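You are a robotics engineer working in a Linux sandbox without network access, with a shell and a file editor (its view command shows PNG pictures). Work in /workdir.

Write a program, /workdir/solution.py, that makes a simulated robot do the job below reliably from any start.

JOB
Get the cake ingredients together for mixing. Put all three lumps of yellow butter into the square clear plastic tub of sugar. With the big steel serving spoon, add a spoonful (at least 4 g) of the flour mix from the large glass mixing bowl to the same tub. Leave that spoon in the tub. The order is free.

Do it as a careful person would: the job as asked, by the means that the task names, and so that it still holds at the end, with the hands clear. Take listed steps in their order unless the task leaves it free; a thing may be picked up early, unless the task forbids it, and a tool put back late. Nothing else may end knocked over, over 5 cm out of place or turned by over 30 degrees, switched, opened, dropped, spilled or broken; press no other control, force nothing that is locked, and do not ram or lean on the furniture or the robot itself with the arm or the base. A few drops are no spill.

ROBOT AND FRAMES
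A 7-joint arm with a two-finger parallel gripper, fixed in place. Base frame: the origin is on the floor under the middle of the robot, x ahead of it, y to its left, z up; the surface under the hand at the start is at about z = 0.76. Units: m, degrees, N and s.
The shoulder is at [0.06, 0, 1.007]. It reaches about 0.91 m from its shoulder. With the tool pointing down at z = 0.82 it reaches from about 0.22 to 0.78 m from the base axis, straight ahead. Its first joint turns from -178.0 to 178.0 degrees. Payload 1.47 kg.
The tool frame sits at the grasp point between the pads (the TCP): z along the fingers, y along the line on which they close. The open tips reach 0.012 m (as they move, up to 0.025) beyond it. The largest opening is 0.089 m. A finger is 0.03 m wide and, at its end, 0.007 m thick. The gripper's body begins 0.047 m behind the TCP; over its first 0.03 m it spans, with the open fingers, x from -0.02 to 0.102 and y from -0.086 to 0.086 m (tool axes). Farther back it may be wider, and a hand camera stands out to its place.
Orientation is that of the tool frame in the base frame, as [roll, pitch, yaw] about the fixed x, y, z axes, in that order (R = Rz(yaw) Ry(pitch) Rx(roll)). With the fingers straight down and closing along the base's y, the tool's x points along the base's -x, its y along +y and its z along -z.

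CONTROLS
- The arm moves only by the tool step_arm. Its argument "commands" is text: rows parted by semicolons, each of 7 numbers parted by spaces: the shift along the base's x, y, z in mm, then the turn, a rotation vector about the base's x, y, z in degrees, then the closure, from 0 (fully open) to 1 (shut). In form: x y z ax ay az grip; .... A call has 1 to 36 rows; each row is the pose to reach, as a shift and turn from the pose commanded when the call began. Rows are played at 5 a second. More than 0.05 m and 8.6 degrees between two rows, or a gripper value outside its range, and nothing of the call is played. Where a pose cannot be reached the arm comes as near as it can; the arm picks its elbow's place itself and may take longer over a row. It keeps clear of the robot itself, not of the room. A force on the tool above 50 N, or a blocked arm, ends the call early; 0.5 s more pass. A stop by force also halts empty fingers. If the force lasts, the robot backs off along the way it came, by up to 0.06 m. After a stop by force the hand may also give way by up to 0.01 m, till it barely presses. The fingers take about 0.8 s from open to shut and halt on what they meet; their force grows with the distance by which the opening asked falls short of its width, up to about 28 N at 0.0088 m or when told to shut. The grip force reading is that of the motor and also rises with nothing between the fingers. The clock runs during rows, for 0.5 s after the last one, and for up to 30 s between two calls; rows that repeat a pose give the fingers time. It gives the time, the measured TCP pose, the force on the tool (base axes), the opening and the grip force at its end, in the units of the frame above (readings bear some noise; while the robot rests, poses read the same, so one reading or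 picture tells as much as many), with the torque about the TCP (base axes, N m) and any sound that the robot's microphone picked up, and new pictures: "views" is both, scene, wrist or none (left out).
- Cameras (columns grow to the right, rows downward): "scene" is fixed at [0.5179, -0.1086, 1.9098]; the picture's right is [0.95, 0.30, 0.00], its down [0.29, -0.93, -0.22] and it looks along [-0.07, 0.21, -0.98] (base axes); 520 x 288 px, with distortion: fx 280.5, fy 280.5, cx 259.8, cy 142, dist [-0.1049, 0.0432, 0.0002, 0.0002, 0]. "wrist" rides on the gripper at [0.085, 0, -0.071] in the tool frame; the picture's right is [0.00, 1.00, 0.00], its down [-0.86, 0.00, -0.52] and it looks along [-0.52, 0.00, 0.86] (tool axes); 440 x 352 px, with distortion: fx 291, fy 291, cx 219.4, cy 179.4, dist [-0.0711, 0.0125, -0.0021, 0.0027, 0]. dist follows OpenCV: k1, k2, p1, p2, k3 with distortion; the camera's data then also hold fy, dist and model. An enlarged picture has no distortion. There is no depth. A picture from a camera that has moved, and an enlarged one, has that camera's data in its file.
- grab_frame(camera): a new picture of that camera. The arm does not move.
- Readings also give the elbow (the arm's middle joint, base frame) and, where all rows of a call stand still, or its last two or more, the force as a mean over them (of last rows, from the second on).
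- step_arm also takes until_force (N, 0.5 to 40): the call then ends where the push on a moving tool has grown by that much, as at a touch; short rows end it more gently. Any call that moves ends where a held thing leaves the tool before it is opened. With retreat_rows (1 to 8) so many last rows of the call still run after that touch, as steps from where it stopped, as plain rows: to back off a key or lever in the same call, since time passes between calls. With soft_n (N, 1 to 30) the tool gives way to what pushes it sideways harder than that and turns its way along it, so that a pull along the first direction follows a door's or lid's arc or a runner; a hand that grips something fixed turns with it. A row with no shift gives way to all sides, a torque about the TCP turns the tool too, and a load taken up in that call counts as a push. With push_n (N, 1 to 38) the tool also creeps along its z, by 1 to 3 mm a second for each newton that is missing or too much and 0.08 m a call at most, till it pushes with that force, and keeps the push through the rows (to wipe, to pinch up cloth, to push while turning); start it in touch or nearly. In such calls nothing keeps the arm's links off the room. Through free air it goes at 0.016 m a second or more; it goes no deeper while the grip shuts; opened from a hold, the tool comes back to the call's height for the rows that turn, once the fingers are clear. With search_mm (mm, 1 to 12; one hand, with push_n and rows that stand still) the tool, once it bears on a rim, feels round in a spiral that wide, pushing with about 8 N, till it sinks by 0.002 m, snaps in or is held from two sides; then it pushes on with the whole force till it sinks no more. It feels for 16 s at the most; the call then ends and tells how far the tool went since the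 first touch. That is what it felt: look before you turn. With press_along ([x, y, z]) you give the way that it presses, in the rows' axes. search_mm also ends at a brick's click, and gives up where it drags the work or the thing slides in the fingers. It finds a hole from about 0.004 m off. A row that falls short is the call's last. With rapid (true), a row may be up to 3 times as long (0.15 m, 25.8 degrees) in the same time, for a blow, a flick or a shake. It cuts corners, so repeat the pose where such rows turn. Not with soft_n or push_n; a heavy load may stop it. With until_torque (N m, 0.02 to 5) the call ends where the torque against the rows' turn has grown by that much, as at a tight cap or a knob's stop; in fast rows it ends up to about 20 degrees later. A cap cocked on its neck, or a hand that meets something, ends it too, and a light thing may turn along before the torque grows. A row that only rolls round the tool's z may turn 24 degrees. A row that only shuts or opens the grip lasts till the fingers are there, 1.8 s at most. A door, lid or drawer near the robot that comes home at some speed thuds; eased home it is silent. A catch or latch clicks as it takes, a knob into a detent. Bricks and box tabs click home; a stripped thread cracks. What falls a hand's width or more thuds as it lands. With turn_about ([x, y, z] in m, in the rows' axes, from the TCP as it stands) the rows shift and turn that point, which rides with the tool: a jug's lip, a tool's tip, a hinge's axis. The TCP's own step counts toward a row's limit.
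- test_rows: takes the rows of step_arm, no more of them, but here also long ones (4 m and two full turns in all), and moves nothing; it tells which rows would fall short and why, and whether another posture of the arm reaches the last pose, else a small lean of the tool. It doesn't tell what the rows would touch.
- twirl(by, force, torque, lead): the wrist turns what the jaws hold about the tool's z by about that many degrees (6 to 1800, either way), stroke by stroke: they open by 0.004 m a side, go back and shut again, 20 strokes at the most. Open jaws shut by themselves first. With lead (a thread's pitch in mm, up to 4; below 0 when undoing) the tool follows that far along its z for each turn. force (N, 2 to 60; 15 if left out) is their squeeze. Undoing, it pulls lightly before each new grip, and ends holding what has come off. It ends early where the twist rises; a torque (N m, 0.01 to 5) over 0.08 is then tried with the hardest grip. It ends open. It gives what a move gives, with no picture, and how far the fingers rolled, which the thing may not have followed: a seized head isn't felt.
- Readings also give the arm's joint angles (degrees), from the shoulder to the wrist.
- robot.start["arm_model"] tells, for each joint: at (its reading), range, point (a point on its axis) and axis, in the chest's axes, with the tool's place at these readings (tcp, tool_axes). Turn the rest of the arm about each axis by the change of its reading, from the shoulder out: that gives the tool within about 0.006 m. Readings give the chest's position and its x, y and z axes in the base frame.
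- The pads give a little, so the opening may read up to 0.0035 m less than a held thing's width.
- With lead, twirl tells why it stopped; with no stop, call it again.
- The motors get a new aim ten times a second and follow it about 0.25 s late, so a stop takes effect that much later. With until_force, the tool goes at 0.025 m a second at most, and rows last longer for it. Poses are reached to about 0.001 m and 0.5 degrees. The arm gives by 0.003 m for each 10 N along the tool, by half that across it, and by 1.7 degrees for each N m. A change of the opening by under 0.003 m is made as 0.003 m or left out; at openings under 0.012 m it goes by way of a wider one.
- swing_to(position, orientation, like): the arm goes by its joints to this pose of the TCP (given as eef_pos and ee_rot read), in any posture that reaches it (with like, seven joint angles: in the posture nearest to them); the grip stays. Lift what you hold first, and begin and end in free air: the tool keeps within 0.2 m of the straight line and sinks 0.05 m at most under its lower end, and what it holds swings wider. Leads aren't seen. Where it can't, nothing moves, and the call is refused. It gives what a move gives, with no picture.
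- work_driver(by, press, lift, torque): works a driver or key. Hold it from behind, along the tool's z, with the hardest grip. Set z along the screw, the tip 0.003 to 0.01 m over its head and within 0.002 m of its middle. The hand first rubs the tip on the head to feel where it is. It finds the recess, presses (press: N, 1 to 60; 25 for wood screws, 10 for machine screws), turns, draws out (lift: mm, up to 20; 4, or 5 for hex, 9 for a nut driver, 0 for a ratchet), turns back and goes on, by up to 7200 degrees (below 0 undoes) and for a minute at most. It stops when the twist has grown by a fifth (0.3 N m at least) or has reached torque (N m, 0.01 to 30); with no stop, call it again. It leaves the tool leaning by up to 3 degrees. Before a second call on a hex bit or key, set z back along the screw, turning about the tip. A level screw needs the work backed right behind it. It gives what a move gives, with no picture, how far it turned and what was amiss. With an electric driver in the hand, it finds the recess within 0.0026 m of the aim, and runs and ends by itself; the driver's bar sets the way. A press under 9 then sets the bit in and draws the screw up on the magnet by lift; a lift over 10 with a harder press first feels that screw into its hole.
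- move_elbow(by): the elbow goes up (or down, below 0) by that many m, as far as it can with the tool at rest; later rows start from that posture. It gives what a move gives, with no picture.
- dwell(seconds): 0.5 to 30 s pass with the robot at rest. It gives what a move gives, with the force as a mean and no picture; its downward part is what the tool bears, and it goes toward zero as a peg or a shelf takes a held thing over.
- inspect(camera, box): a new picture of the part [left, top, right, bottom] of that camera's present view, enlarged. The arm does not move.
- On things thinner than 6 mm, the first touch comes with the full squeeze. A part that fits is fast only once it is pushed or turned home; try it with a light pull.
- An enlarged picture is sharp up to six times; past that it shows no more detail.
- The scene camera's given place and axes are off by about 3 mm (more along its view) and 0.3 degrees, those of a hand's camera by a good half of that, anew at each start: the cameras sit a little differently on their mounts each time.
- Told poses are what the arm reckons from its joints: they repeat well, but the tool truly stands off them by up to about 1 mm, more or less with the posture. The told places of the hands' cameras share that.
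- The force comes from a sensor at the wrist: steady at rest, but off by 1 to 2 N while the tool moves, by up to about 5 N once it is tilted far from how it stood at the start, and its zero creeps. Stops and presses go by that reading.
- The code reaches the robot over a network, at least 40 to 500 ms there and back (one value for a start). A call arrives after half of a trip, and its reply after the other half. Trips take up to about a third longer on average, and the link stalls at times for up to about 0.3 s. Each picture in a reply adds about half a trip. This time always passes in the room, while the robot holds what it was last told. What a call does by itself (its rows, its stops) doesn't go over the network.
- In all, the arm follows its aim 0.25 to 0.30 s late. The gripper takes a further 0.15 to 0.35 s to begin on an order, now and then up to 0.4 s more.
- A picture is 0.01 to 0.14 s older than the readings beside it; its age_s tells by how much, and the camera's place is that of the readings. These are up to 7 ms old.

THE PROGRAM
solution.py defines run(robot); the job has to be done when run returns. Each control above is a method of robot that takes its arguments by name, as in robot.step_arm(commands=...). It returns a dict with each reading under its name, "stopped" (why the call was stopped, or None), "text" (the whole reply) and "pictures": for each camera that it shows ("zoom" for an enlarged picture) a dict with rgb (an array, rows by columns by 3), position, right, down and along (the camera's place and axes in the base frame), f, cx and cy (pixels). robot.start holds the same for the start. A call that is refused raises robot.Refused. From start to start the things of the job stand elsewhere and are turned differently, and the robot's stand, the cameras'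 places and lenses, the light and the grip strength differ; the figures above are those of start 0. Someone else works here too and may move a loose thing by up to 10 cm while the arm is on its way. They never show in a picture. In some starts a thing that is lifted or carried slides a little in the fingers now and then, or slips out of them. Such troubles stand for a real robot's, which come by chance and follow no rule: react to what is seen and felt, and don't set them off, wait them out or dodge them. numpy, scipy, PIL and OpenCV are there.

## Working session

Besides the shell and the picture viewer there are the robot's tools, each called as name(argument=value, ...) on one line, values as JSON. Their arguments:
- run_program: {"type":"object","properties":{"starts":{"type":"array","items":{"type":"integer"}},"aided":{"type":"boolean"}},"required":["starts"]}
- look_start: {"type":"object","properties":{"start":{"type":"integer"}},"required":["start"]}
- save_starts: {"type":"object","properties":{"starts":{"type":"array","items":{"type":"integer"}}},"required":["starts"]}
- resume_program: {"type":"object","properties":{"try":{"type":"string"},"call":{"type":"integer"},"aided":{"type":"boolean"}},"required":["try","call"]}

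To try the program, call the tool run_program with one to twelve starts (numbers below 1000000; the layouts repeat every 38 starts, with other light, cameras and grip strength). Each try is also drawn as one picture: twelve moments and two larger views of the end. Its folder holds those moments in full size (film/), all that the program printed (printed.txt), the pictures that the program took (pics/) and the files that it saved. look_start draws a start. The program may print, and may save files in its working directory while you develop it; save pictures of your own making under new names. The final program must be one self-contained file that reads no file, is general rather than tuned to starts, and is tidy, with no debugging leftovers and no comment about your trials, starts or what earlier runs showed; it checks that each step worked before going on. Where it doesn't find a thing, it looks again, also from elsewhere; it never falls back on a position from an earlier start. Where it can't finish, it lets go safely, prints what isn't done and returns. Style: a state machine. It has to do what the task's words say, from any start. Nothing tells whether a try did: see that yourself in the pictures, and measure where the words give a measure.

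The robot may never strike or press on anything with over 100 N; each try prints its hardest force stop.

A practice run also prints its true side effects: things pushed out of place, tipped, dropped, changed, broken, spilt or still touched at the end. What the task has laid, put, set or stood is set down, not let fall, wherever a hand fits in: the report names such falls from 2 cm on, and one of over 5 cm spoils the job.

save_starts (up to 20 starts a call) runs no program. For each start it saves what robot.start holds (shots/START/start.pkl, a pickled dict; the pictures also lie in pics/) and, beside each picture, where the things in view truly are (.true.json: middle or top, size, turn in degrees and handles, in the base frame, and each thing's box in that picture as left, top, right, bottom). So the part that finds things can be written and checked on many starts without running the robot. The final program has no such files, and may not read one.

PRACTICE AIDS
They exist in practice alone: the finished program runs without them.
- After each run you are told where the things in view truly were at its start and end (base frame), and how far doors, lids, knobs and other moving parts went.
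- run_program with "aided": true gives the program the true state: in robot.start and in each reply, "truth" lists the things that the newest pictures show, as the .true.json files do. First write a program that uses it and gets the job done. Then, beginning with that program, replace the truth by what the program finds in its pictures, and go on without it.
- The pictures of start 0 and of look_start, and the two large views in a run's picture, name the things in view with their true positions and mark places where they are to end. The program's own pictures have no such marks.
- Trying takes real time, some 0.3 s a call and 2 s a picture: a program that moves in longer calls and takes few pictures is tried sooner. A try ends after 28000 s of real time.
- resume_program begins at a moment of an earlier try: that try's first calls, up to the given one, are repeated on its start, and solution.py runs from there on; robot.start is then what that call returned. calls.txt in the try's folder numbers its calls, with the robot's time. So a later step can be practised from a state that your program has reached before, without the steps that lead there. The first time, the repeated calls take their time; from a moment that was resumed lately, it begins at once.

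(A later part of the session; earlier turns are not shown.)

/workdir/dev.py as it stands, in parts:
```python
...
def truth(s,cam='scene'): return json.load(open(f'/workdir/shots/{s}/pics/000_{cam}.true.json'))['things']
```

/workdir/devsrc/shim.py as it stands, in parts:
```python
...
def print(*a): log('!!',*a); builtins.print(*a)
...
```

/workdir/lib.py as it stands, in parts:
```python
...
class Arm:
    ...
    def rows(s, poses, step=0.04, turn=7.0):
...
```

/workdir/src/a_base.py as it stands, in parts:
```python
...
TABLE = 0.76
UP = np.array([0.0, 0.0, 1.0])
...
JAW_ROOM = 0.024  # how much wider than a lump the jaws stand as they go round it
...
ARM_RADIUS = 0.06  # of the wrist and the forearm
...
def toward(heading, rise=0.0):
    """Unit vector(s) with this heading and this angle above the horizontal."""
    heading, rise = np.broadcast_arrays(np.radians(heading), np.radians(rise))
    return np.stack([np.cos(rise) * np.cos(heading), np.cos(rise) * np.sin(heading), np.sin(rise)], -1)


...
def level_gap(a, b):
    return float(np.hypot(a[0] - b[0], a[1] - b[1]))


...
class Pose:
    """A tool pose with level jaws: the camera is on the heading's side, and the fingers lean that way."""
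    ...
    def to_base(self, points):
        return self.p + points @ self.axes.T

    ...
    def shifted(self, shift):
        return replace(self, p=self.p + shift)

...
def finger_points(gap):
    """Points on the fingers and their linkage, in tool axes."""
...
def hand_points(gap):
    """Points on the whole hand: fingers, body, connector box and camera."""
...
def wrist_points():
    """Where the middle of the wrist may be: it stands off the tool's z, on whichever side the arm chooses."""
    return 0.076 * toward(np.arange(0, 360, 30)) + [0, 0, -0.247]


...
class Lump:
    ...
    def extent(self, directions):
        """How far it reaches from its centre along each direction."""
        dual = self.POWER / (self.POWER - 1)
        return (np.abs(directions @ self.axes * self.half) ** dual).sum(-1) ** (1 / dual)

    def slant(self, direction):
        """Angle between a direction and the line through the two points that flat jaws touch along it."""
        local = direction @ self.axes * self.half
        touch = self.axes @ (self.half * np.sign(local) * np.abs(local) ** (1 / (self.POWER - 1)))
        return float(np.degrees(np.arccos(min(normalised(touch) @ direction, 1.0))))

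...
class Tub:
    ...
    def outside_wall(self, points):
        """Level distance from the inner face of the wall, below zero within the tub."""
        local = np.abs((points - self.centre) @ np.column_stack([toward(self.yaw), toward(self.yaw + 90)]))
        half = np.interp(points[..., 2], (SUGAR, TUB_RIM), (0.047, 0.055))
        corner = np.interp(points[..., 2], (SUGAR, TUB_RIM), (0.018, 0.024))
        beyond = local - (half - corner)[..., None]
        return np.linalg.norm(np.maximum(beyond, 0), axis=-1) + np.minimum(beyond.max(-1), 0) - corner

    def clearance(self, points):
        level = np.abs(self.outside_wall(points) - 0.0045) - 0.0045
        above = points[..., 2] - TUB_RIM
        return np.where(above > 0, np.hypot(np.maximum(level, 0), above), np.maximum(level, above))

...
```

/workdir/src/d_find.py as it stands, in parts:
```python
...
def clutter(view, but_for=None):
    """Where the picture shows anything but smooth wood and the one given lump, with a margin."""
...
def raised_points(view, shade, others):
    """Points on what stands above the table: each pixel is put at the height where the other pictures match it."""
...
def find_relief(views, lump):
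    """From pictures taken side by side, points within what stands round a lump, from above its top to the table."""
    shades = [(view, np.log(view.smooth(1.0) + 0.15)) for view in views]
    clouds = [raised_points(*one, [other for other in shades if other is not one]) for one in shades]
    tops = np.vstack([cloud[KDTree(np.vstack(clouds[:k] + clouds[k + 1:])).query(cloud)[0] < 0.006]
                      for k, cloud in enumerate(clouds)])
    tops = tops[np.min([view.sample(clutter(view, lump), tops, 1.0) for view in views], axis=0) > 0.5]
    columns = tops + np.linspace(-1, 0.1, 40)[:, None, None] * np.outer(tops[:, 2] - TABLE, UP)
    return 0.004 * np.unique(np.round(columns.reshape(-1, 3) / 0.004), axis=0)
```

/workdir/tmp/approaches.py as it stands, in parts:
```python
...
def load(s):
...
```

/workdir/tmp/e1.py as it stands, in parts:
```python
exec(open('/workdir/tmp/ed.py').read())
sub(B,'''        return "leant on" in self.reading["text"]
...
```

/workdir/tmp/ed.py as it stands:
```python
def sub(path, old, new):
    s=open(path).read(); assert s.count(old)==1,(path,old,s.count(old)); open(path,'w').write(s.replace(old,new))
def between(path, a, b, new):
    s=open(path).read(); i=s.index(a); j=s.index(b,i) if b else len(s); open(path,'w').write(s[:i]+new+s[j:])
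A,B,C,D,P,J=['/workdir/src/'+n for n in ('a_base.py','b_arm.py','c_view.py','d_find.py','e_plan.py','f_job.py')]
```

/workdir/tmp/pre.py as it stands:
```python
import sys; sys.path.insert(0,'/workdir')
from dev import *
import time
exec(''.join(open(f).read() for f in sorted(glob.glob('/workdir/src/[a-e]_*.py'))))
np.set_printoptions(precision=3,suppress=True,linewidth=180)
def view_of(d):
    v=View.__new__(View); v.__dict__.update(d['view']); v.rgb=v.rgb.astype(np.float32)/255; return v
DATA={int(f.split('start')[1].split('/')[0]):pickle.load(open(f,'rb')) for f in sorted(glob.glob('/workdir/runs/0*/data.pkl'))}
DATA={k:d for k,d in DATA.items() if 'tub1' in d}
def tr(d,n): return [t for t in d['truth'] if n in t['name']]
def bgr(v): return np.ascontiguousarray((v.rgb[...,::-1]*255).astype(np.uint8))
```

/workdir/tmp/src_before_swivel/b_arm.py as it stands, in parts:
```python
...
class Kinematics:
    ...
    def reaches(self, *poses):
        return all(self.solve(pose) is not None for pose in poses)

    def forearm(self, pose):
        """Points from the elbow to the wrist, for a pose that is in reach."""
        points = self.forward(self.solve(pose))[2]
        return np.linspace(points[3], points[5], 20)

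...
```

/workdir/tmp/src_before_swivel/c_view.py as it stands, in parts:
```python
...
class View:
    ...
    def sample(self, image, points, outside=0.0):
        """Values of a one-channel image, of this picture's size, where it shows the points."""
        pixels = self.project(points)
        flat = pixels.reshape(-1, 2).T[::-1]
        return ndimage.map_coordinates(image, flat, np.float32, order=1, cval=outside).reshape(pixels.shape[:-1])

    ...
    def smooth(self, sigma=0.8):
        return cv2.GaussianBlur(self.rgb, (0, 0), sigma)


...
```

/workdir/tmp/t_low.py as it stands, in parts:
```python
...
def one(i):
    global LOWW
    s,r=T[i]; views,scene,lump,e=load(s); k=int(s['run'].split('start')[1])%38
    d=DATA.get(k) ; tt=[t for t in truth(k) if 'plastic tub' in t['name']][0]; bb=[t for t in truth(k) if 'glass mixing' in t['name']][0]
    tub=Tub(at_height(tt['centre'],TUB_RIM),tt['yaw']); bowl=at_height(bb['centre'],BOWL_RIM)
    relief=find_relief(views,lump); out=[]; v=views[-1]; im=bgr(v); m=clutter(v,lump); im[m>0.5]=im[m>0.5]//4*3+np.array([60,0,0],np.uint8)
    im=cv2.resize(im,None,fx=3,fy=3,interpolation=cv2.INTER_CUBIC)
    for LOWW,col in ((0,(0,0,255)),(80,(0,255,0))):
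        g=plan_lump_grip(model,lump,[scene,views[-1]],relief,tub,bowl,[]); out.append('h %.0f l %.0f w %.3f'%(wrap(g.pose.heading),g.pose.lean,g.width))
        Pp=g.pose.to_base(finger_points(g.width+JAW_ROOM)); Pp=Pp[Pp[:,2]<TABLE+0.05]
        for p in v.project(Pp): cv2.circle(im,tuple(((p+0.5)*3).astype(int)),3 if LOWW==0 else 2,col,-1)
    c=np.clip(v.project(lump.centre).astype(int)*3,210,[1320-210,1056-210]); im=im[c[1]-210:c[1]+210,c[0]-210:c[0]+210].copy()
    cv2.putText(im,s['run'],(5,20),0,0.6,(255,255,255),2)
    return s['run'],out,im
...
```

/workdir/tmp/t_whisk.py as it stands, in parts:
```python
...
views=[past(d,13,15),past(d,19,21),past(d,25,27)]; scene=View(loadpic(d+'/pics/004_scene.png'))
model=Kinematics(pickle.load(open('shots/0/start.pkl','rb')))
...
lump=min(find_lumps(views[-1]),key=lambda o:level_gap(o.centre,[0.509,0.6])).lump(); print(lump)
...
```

View /workdir/tmp/m.png

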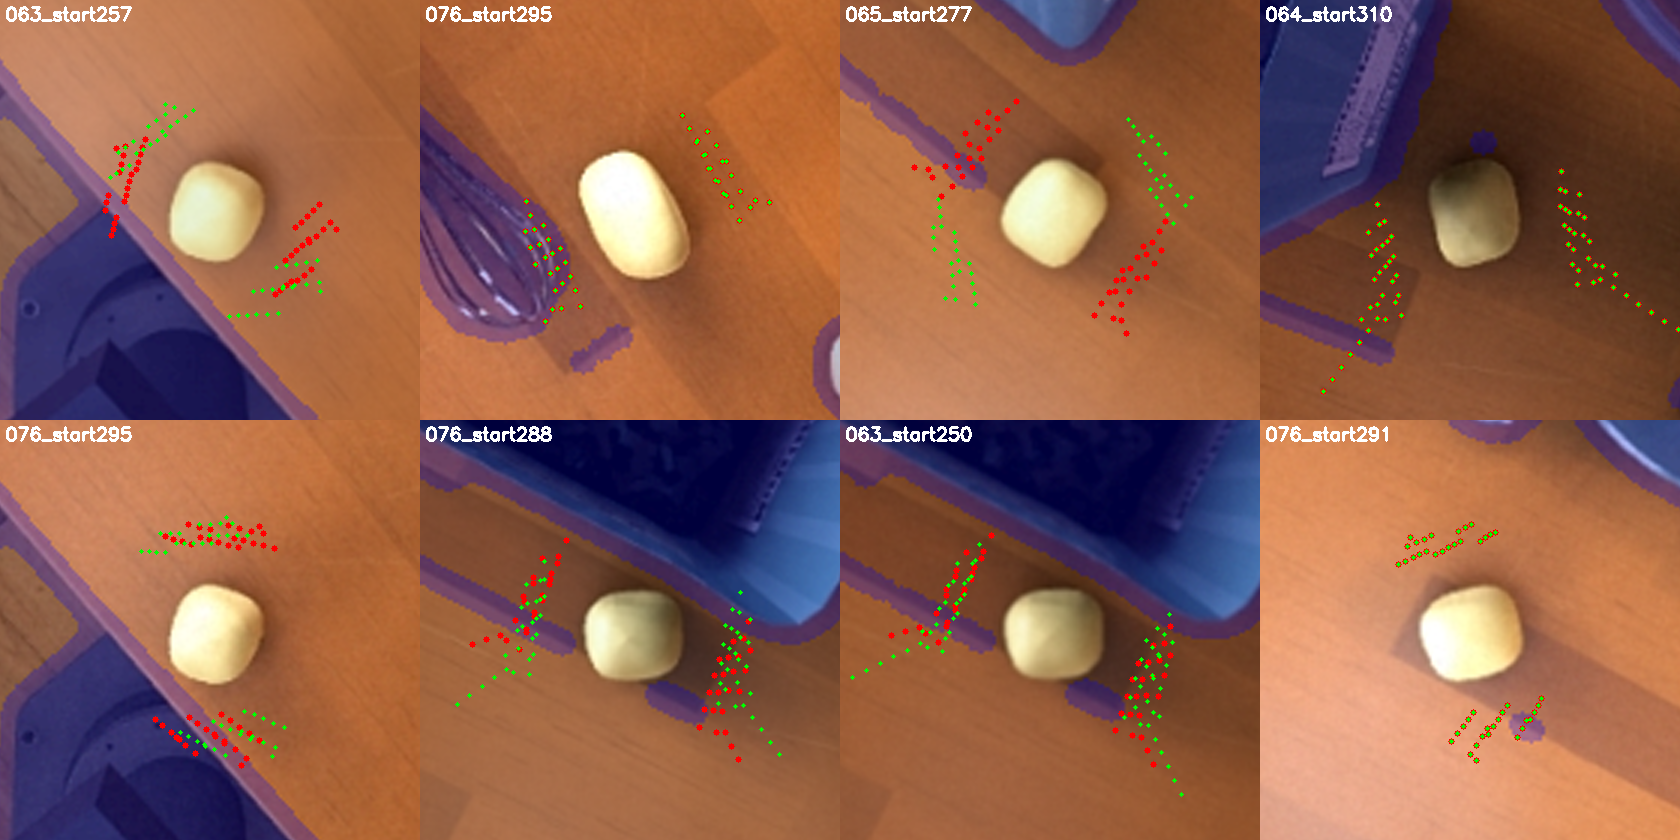

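```bash
cd /workdir; cat > tmp/t_whisk2.py <<'E'
exec(open('/workdir/tmp/t_whisk.py').read().split('_ch=cheapest')[0])
masks=[(v,clutter(v,lump)) for v in (scene,views[-1])]
for heading in (82,97,112,127,7,352,337,172,187):
  for lean in (-30,0,15,25,35,45,55):
    width=2*lump.extent(toward(heading+90)); points=np.vstack([hand_points(width+JAW_ROOM),finger_points(width)])
    pose=Pose(lump.centre,heading,lean); pose=pose.shifted((TABLE+0.005-pose.to_base(points)[:,2].min())*UP)
    if not model.reaches(pose,pose.shifted(0.08*UP)): continue
    path=np.outer(np.arange(0,0.15,0.02),UP)[:,None]; hand=(pose.to_base(points)+path).reshape(-1,3); wr=(pose.to_base(wrist_points())+path).reshape(-1,3)
    Pp=np.vstack([hand,wr-0.7*ARM_RADIUS*UP]); h=Pp[:,2]-TABLE
    c=np.array([v.sample(m,Pp,1.0) for v,m in masks])*np.interp(h,(0.06,0.14,0.23,0.26),(1,.5,.2,0)); a=c.min(0)
    print(heading,lean,'w %.3f'%width,'slant %.1f'%((lump.slant(toward(heading+90))/10)**2),'max %.1f mean %.1f any %.1f low %.3f'%(2*a.max(),30*a.mean(),5*c.mean(),a[h<0.045].mean()),c[:,h<0.045].mean(1))
E
python tmp/t_whisk2.py
```

```text
Lump(centre=array([0.507, 0.605, 0.789]), yaw=np.float64(82.07892004792213), half=(np.float64(0.026644678995636238), np.float64(0.01791179526578536), np.float64(0.02877625331528714)))
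1045 0
82 15 w 0.036 slant 0.1 max 2.0 mean 2.7 any 0.7 low 0.070 [0.108 0.21 ]
82 25 w 0.036 slant 0.1 max 2.0 mean 2.5 any 0.7 low 0.058 [0.095 0.225]
82 35 w 0.036 slant 0.1 max 2.0 mean 2.3 any 0.7 low 0.052 [0.093 0.224]
82 45 w 0.036 slant 0.1 max 2.0 mean 2.1 any 0.7 low 0.056 [0.116 0.229]
82 55 w 0.036 slant 0.1 max 2.0 mean 2.0 any 0.7 low 0.052 [0.169 0.186]
97 15 w 0.040 slant 7.1 max 2.0 mean 1.8 any 0.6 low 0.049 [0.122 0.202]
97 25 w 0.040 slant 7.1 max 2.0 mean 1.5 any 0.6 low 0.050 [0.127 0.195]
97 35 w 0.040 slant 7.1 max 2.0 mean 1.5 any 0.6 low 0.063 [0.143 0.19 ]
97 45 w 0.040 slant 7.1 max 2.0 mean 1.6 any 0.6 low 0.060 [0.142 0.209]
97 55 w 0.040 slant 7.1 max 2.0 mean 1.6 any 0.6 low 0.090 [0.174 0.214]
112 25 w 0.045 slant 5.7 max 2.0 mean 1.2 any 0.5 low 0.061 [0.139 0.156]
112 35 w 0.045 slant 5.7 max 2.0 mean 1.3 any 0.6 low 0.058 [0.149 0.137]
112 45 w 0.045 slant 5.7 max 2.0 mean 1.1 any 0.6 low 0.055 [0.145 0.156]
112 55 w 0.045 slant 5.7 max 2.0 mean 1.1 any 0.6 low 0.050 [0.151 0.143]
7 15 w 0.054 slant 0.0 max 1.9 mean 1.7 any 0.6 low 0.000 [0.149 0.   ]
7 25 w 0.054 slant 0.0 max 1.9 mean 2.0 any 0.7 low 0.000 [0.161 0.   ]
7 35 w 0.054 slant 0.0 max 2.0 mean 2.3 any 0.7 low 0.000 [0.177 0.   ]
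7 45 w 0.054 slant 0.0 max 2.0 mean 2.5 any 0.8 low 0.000 [0.191 0.   ]
7 55 w 0.054 slant 0.0 max 2.0 mean 2.8 any 0.8 low 0.063 [0.263 0.07 ]
352 25 w 0.053 slant 0.0 max 1.9 mean 0.9 any 0.5 low 0.000 [0.086 0.   ]
352 35 w 0.053 slant 0.0 max 2.0 mean 1.2 any 0.6 low 0.000 [0.093 0.   ]
352 45 w 0.053 slant 0.0 max 2.0 mean 1.6 any 0.6 low 0.000 [0.092 0.007]
352 55 w 0.053 slant 0.0 max 2.0 mean 2.1 any 0.7 low 0.060 [0.174 0.066]
172 -30 w 0.053 slant 0.0 max 2.0 mean 1.2 any 0.6 low 0.000 [0.088 0.   ]
187 -30 w 0.054 slant 0.0 max 2.0 mean 2.2 any 0.7 low 0.000 [0.169 0.   ]
```

```bash
cd /workdir; cat >> tmp/t_whisk2.py <<'E'
print('---'); others=KDTree(relief[tub.outside_wall(relief)>0.025])
for heading,lean in ((82,35),(352,25),(352,35),(7,15),(7,25),(7,35),(172,-30)):
    width=2*lump.extent(toward(heading+90)); points=np.vstack([hand_points(width+JAW_ROOM),finger_points(width)])
    pose=Pose(lump.centre,heading,lean); pose=pose.shifted((TABLE+0.005-pose.to_base(points)[:,2].min())*UP)
    path=np.outer(np.arange(0,0.15,0.02),UP)[:,None]; hand=(pose.to_base(points)+path).reshape(-1,3); wr=(pose.to_base(wrist_points())+path).reshape(-1,3)
    dh,ih=others.query(hand); dw,iw=others.query(wr)
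    print(heading,lean,'hand %.3f'%dh.min(),others.data[ih[dh.argmin()]],'wrist %.3f'%dw.min(),others.data[iw[dw.argmin()]],'forearm %.3f'%tub.clearance(model.forearm(pose)).min())
xy=np.unique(np.round(relief[relief[:,2]>TABLE+0.07][:,:2],2),axis=0); print(xy, relief[:,2].max())
E
python tmp/t_whisk2.py | sed -n '/---/,$p'
```

```text
---
82 35 hand 0.039 [0.544 0.492 0.808] wrist 0.083 [0.384 0.576 1.008] forearm 0.195
352 25 hand 0.015 [0.384 0.576 0.92 ] wrist 0.029 [0.384 0.576 1.   ] forearm 0.279
352 35 hand 0.006 [0.384 0.576 0.964] wrist 0.023 [0.384 0.576 1.008] forearm 0.292
7 15 hand 0.040 [0.384 0.576 0.892] wrist 0.019 [0.384 0.576 1.008] forearm 0.258
7 25 hand 0.025 [0.384 0.576 0.876] wrist 0.046 [0.384 0.576 0.988] forearm 0.266
7 35 hand 0.013 [0.384 0.576 0.936] wrist 0.051 [0.384 0.576 1.008] forearm 0.270
172 -30 hand 0.005 [0.384 0.576 0.912] wrist 0.031 [0.384 0.576 1.008] forearm 0.286
[[0.38 0.58]
 [0.74 0.6 ]
 [0.75 0.6 ]] 1.008
```

```bash
cd /workdir; cat > tmp/t_tops.py <<'E'
exec(open('/workdir/tmp/approaches.py').read())
S,R=pickle.load(open('tmp/scan.pkl','rb'))
S=[s for s,r in zip(S,R) if r and s['run'][:3] in ('076','064')]
def one(i):
    views,scene,lump,e=load(S[i])
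    shades=[(view,np.log(view.smooth(1.0)+0.15)) for view in views]
    clouds=[raised_points(*one,[other for other in shades if other is not one]) for one in shades]
    tops=np.vstack([cloud[KDTree(np.vstack(clouds[:k]+clouds[k+1:])).query(cloud)[0]<0.006] for k,cloud in enumerate(clouds)])
    tops=tops[np.min([view.sample(clutter(view,lump),tops,1.0) for view in views],axis=0)>0.5]
    return tops,lump
if __name__=='__main__':
    with Pool(2) as p: O=p.map(one,range(len(S)))
    pickle.dump((S,O),open('tmp/tops.pkl','wb'))
E
time python tmp/t_tops.py; cat > tmp/t_tops2.py <<'E'
exec(open('/workdir/tmp/approaches.py').read())
from scipy.sparse.csgraph import connected_components
S,O=pickle.load(open('tmp/tops.pkl','rb')); rows=[]
for s,(tops,lump) in zip(S,O):
    if not len(tops): continue
    k=int(s['run'].split('start')[1])%38
    T=KDTree(tops); n,lab=connected_components(T.sparse_distance_matrix(T,0.012)>0)
    things=truth(k)
    for c in range(n):
        P=tops[lab==c]
        if P[:,2].max()<TABLE+0.055 or len(P)>60 or level_gap(P.mean(0),lump.centre)>0.25: continue
        m=P.mean(0); cnt=T.query_ball_point(P,0.015,return_length=True).max()
        big=tops[(np.bincount(lab)[lab]>60)]; dbig=np.linalg.norm((big-m)[:,:2],axis=1).min() if len(big) else 1
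        t=min(things,key=lambda t:level_gap(t['centre'],m) if 'centre' in t else 9)
        rows.append((len(P),cnt,s['run'],s['w'][0][-13:-10],m,'%.3f'%dbig,t['name'],'%.3f'%level_gap(t['centre'],m)))
print(len(S),len(rows))
for r in sorted(rows,key=lambda r:r[0]):
    if float(r[5])>0.015: print(*r)
E
python tmp/t_tops2.py
```

```text
84 106
1 1 064_start264 012 [0.28  0.555 1.015] 0.204 butter piece 0.062
1 1 064_start264 047 [0.268 0.419 0.975] 0.067 butter piece 0.083
1 1 064_start264 177 [0.208 0.59  1.01 ] 0.097 butter piece 0.135
1 2 064_start264 177 [0.154 0.542 1.01 ] 0.086 butter piece 0.161
1 1 064_start267 089 [0.387 0.425 0.985] 0.128 butter piece 0.126
1 1 064_start269 012 [0.471 0.095 0.87 ] 0.019 clear plastic tub 0.084
1 1 076_start291 011 [0.292 0.388 0.94 ] 0.234 butter piece 0.096
1 1 076_start291 232 [0.271 0.398 0.95 ] 1.000 butter piece 0.118
1 1 076_start295 013 [0.385 0.577 0.985] 0.180 butter piece 0.126
2 3 064_start264 177 [0.145 0.536 0.998] 0.091 butter piece 0.169
2 2 076_start287 079 [0.481 0.008 0.87 ] 0.023 clear plastic tub 0.100
4 4 076_start287 173 [0.322 0.342 0.886] 0.246 butter piece 0.108
4 4 076_start287 173 [0.338 0.338 0.92 ] 0.232 butter piece 0.098
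4 4 076_start297 078 [0.302 0.56  0.875] 0.021 clear plastic tub 0.066
6 6 076_start291 064 [0.478 0.179 0.858] 0.035 clear plastic tub 0.042
7 7 064_start264 012 [0.276 0.586 0.999] 0.235 butter piece 0.092
7 7 064_start264 177 [0.138 0.519 1.01 ] 0.087 butter piece 0.173
8 8 064_start262 013 [0.768 0.366 0.853] 0.032 butter piece 0.174
8 8 064_start264 177 [0.173 0.569 1.007] 0.092 butter piece 0.154
8 8 076_start296 172 [0.496 0.062 0.863] 0.019 clear plastic tub 0.013
9 9 064_start264 012 [0.286 0.481 1.014] 0.131 butter piece 0.031
9 9 064_start264 047 [0.265 0.418 0.957] 0.069 butter piece 0.083
10 12 076_start290 170 [0.603 0.117 0.826] 0.029 clear plastic tub 0.021
11 11 064_start263 011 [0.51  0.073 0.851] 0.035 clear plastic tub 0.067
12 12 064_start263 079 [0.705 0.385 0.871] 0.023 butter piece 0.195
12 15 076_start290 170 [0.597 0.134 0.813] 0.046 clear plastic tub 0.004
13 13 064_start263 144 [0.417 0.063 0.824] 0.033 clear plastic tub 0.066
15 15 076_start286 157 [0.837 0.422 0.818] 0.042 butter piece 0.187
15 15 076_start293 012 [0.713 0.362 0.833] 0.160 butter piece 0.163
15 15 076_start293 012 [0.705 0.338 0.823] 0.158 butter piece 0.161
16 16 064_start273 077 [ 0.563 -0.053  0.863] 0.062 large glass mixing bowl 0.111
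16 16 076_start287 173 [0.578 0.137 0.827] 0.018 clear plastic tub 0.062
17 17 064_start265 012 [ 0.588 -0.614  0.837] 0.196 butter piece 0.046
17 17 076_start291 232 [0.246 0.336 0.876] 1.000 butter piece 0.110
18 18 064_start264 177 [0.31  0.446 0.997] 0.073 butter piece 0.055
21 21 076_start291 232 [0.453 0.184 0.814] 1.000 clear plastic tub 0.061
22 22 064_start262 091 [0.729 0.149 0.837] 0.039 clear plastic tub 0.051
25 25 064_start269 012 [0.583 0.132 0.904] 0.031 clear plastic tub 0.048
25 25 064_start271 133 [0.519 0.264 0.85 ] 0.098 clear plastic tub 0.064
25 25 076_start286 013 [0.523 0.218 0.837] 0.038 clear plastic tub 0.056
27 27 076_start288 147 [0.239 0.251 0.866] 1.000 butter piece 0.041
28 28 064_start310 139 [0.78  0.374 0.91 ] 0.019 butter piece 0.090
31 31 064_start267 147 [0.596 0.187 0.853] 0.016 clear plastic tub 0.053
31 31 064_start271 074 [0.693 0.366 0.815] 0.066 butter piece 0.024
33 33 076_start288 080 [0.805 0.473 0.823] 0.024 butter piece 0.166
33 33 076_start297 078 [0.323 0.673 0.836] 0.036 clear plastic tub 0.066
35 35 064_start267 147 [0.602 0.23  0.822] 0.018 clear plastic tub 0.038
36 36 076_start295 048 [0.238 0.269 0.864] 0.227 butter piece 0.037
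39 39 064_start271 133 [0.563 0.231 0.824] 0.045 clear plastic tub 0.044
43 43 076_start291 064 [0.453 0.188 0.829] 0.052 clear plastic tub 0.063
43 43 076_start291 232 [0.268 0.359 0.988] 1.000 butter piece 0.097
44 39 076_start288 014 [0.712 0.29  0.837] 0.126 butter piece 0.049
46 29 064_start264 012 [0.225 0.437 0.892] 0.113 butter piece 0.106
47 47 076_start296 254 [ 0.726 -0.066  0.817] 0.023 steel serving spoon 0.051
52 52 064_start266 075 [0.85  0.434 0.815] 0.059 butter piece 0.205
55 55 064_start273 077 [ 0.587 -0.032  0.864] 0.031 large glass mixing bowl 0.108
57 57 076_start292 013 [0.705 0.362 0.86 ] 0.036 clear plastic tub 0.190
real	1m28.563s
user	2m44.069s
sys	0m4.248s
```

```bash
cd /workdir; python - <<'E'
exec(open('tmp/ed.py').read())
s=open(D).read()
if 'query_ball_point' not in s:
    sub(D,'''    columns = tops + np.linspace''','''    tops = tops[KDTree(tops).query_ball_point(tops, 0.015, return_length=True) >= 8]
    columns = tops + np.linspace''')
E
python - <<'E'
import numpy as np
from scipy.spatial import KDTree
t=np.zeros((0,3)); print(t[KDTree(t).query_ball_point(t,0.015,return_length=True)>=8].shape)
E
grep -n "LOWW" src/*.py; sed -i 's/for LOWW,col in ((0,(0,0,255)),(80,(0,255,0))):/for LOWW,col in ((0,(0,0,255)),(30,(0,255,0))):/' tmp/t_low.py; time python tmp/t_low.py; sed 's/^d=.runs/LOWW=30\n&/' tmp/t_whisk.py > tmp/t_whisk3.py; cp tmp/m.png tmp/m_low.png; python tmp/t_whisk3.py
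```

```text
(0, 3)
src/e_plan.py:63:        return 2 * in_all.max() + 30 * in_all.mean() + LOWW * in_all[heights < 0.045].mean() + 5 * covered.mean()
('063_start257', ['h 29 l -30 w 0.037', 'h 29 l -30 w 0.037'])
('076_start295', ['h -8 l 25 w 0.053', 'h -8 l 25 w 0.053'])
('065_start277', ['h 0 l 35 w 0.038', 'h 60 l 25 w 0.045'])
('064_start310', ['h 32 l 58 w 0.037', 'h 32 l 58 w 0.037'])
('076_start295', ['h 137 l 25 w 0.042', 'h 152 l 25 w 0.043'])
('076_start288', ['h 4 l 45 w 0.044', 'h 19 l 45 w 0.043'])
('063_start250', ['h 1 l 45 w 0.044', 'h 8 l 58 w 0.044'])
('076_start291', ['h -45 l 15 w 0.037', 'h -45 l 15 w 0.037'])
Lump(centre=array([0.507, 0.605, 0.789]), yaw=np.float64(82.07892004792213), half=(np.float64(0.026644678995636238), np.float64(0.01791179526578536), np.float64(0.02877625331528714)))
1005 0
4.57 h 352 lean 25 w 0.053
5.65 h 367 lean 15 w 0.054
6.01 h 172 lean -30 w 0.053
6.98 h 187 lean -15 w 0.054
7.07 h 82 lean 35 w 0.036
8.96 h 382 lean 15 w 0.053
10.62 h 202 lean -15 w 0.053
13.05 h 112 lean 25 w 0.045
13.40 h 397 lean 25 w 0.050
13.77 h 97 lean 15 w 0.040
real	0m35.835s
user	1m4.510s
sys	0m0.863s
```

View /workdir/tmp/m_low.png

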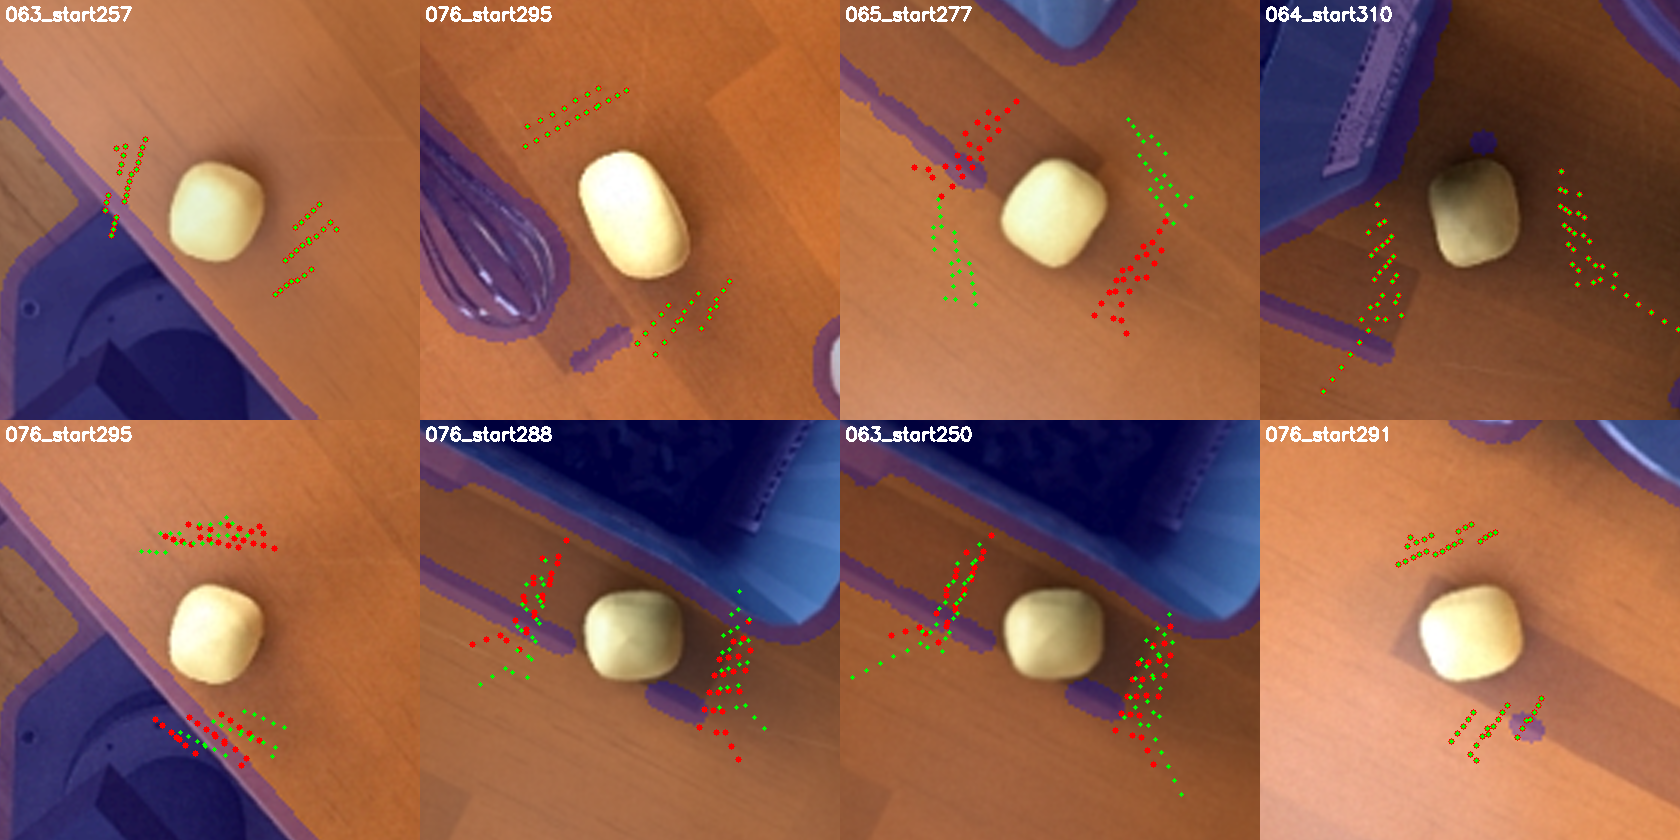

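```bash
cd /workdir && ls && grep -n "LOWW" -r src && grep -n "def unseen" -A32 src/e_plan.py && wc -l src/*.py
```

```text
__pycache__
build.sh
dev.py
devsrc
exp1.py
exp2.py
exp3.py
exp4.py
exp5.py
exp6.py
lib.py
log.txt
montage.py
pics
runs
shots
solution.py
src
start0
tmp
src/e_plan.py:63:        return 2 * in_all.max() + 30 * in_all.mean() + LOWW * in_all[heights < 0.045].mean() + 5 * covered.mean()
58:    def unseen(points):
59-        heights = points[:, 2] - TABLE
60-        covered = np.array([view.sample(mask, points, 1.0) for view, mask in masks])
61-        covered = covered * np.interp(heights, (0.06, 0.14, 0.23, 0.26), (1, 0.5, 0.2, 0))
62-        in_all = covered.min(0)
63-        return 2 * in_all.max() + 30 * in_all.mean() + LOWW * in_all[heights < 0.045].mean() + 5 * covered.mean()
64-
65-    def feasible(grip):
66-        return (model.reaches(grip.pose, grip.entry.shifted(0.025 * UP))
67-                and room_round(model.forearm(grip.pose)) > ARM_RADIUS)
68-
69-    options = []
70-    for heading, lean, short in ways_to_grip(lump, azimuth, tub):
71-        turn, skew = abs(wrap(heading - azimuth)), abs(wrap(heading - lump.yaw, 90))
72-        width = 2 * lump.extent(toward(heading + 90))
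73-        if turn > 150 or width > 0.068:
74-            continue
75-        points = np.vstack([hand_points(width + JAW_ROOM), finger_points(width)])
76-        pose = Pose(lump.centre - short * toward(heading), heading, lean)
77-        pose = pose.shifted((TABLE + 0.005 - pose.to_base(points)[:, 2].min()) * UP)
78-        awkward = (60 * max(width - 0.042, 0) + skew / 25 + (lump.slant(toward(heading + 90)) / 10) ** 2
79-                   + abs(lean - 10) / 50 + (turn / 130) ** 2 + abs(short) / 0.004 + 4 * sum(map(pose.is_like, blocked)))
80-        for rise, length in ((90, 0.055), (70, 0.14), (110, 0.14)):
81-            way = toward(heading, rise)
82-            path = np.outer(np.arange(0, 0.15, 0.02), way)[:, None]
83-            hand, wrist = ((pose.to_base(part) + path).reshape(-1, 3) for part in (points, wrist_points()))
84-            room = min(room_round(hand), room_round(wrist) - ARM_RADIUS)
85-            if room < 0.003:
86-                continue
87-            risk = (10 * ramp(room, 0.016, 0) + 30 * crowding(hand, 0.014) + 60 * crowding(wrist, ARM_RADIUS + 0.01)
88-                    + unseen(np.vstack([hand, wrist - 0.7 * ARM_RADIUS * UP])))
89-            options.append((awkward + risk + abs(rise - 90) / 15, Grip(pose, pose.shifted(length * way), width)))
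90-    return cheapest(options, feasible, "grip the lump")
  341 src/a_base.py
  260 src/b_arm.py
  156 src/c_view.py
  336 src/d_find.py
  269 src/e_plan.py
  449 src/f_job.py
 1811 total
```

```bash
cd /workdir && ls runs | tail -14 && cat runs/076_start297/printed.txt && tail -40 runs/076_start297/calls.txt | cut -c1-220
```

```text
075_start34
075_start37
076_start286
076_start287
076_start288
076_start289
076_start290
076_start291
076_start292
076_start293
076_start294
076_start295
076_start296
076_start297
pour: the arm did not reach its pose (it fell short)
Done: the butter, a spoonful of flour and the spoon are in the tub.
158 322.7 s step_arm
159 324.2 s swing_to
160 324.3 s grab_frame
161 325.5 s inspect
162 330.5 s step_arm
163 331.9 s swing_to
164 332.0 s grab_frame
165 338.4 s step_arm
166 338.6 s grab_frame
167 340.6 s step_arm
168 340.8 s grab_frame
169 348.6 s step_arm
170 351.5 s step_arm
171 353.0 s step_arm
172 356.6 s step_arm
173 356.8 s grab_frame
174 363.6 s step_arm
175 363.8 s grab_frame
176 367.3 s step_arm
177 367.5 s grab_frame
178 370.1 s step_arm
179 371.8 s dwell
180 374.9 s step_arm
181 375.1 s grab_frame
182 376.0 s inspect
183 381.1 s step_arm
184 381.2 s grab_frame
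185 384.7 s step_arm
186 384.9 s grab_frame
187 393.3 s step_arm
188 395.0 s dwell
189 395.1 s grab_frame
190 397.7 s step_arm
191 400.4 s step_arm
192 401.9 s step_arm
193 403.4 s step_arm
194 405.7 s step_arm
195 408.3 s step_arm
196 411.1 s step_arm
197 411.2 s grab_frame
```

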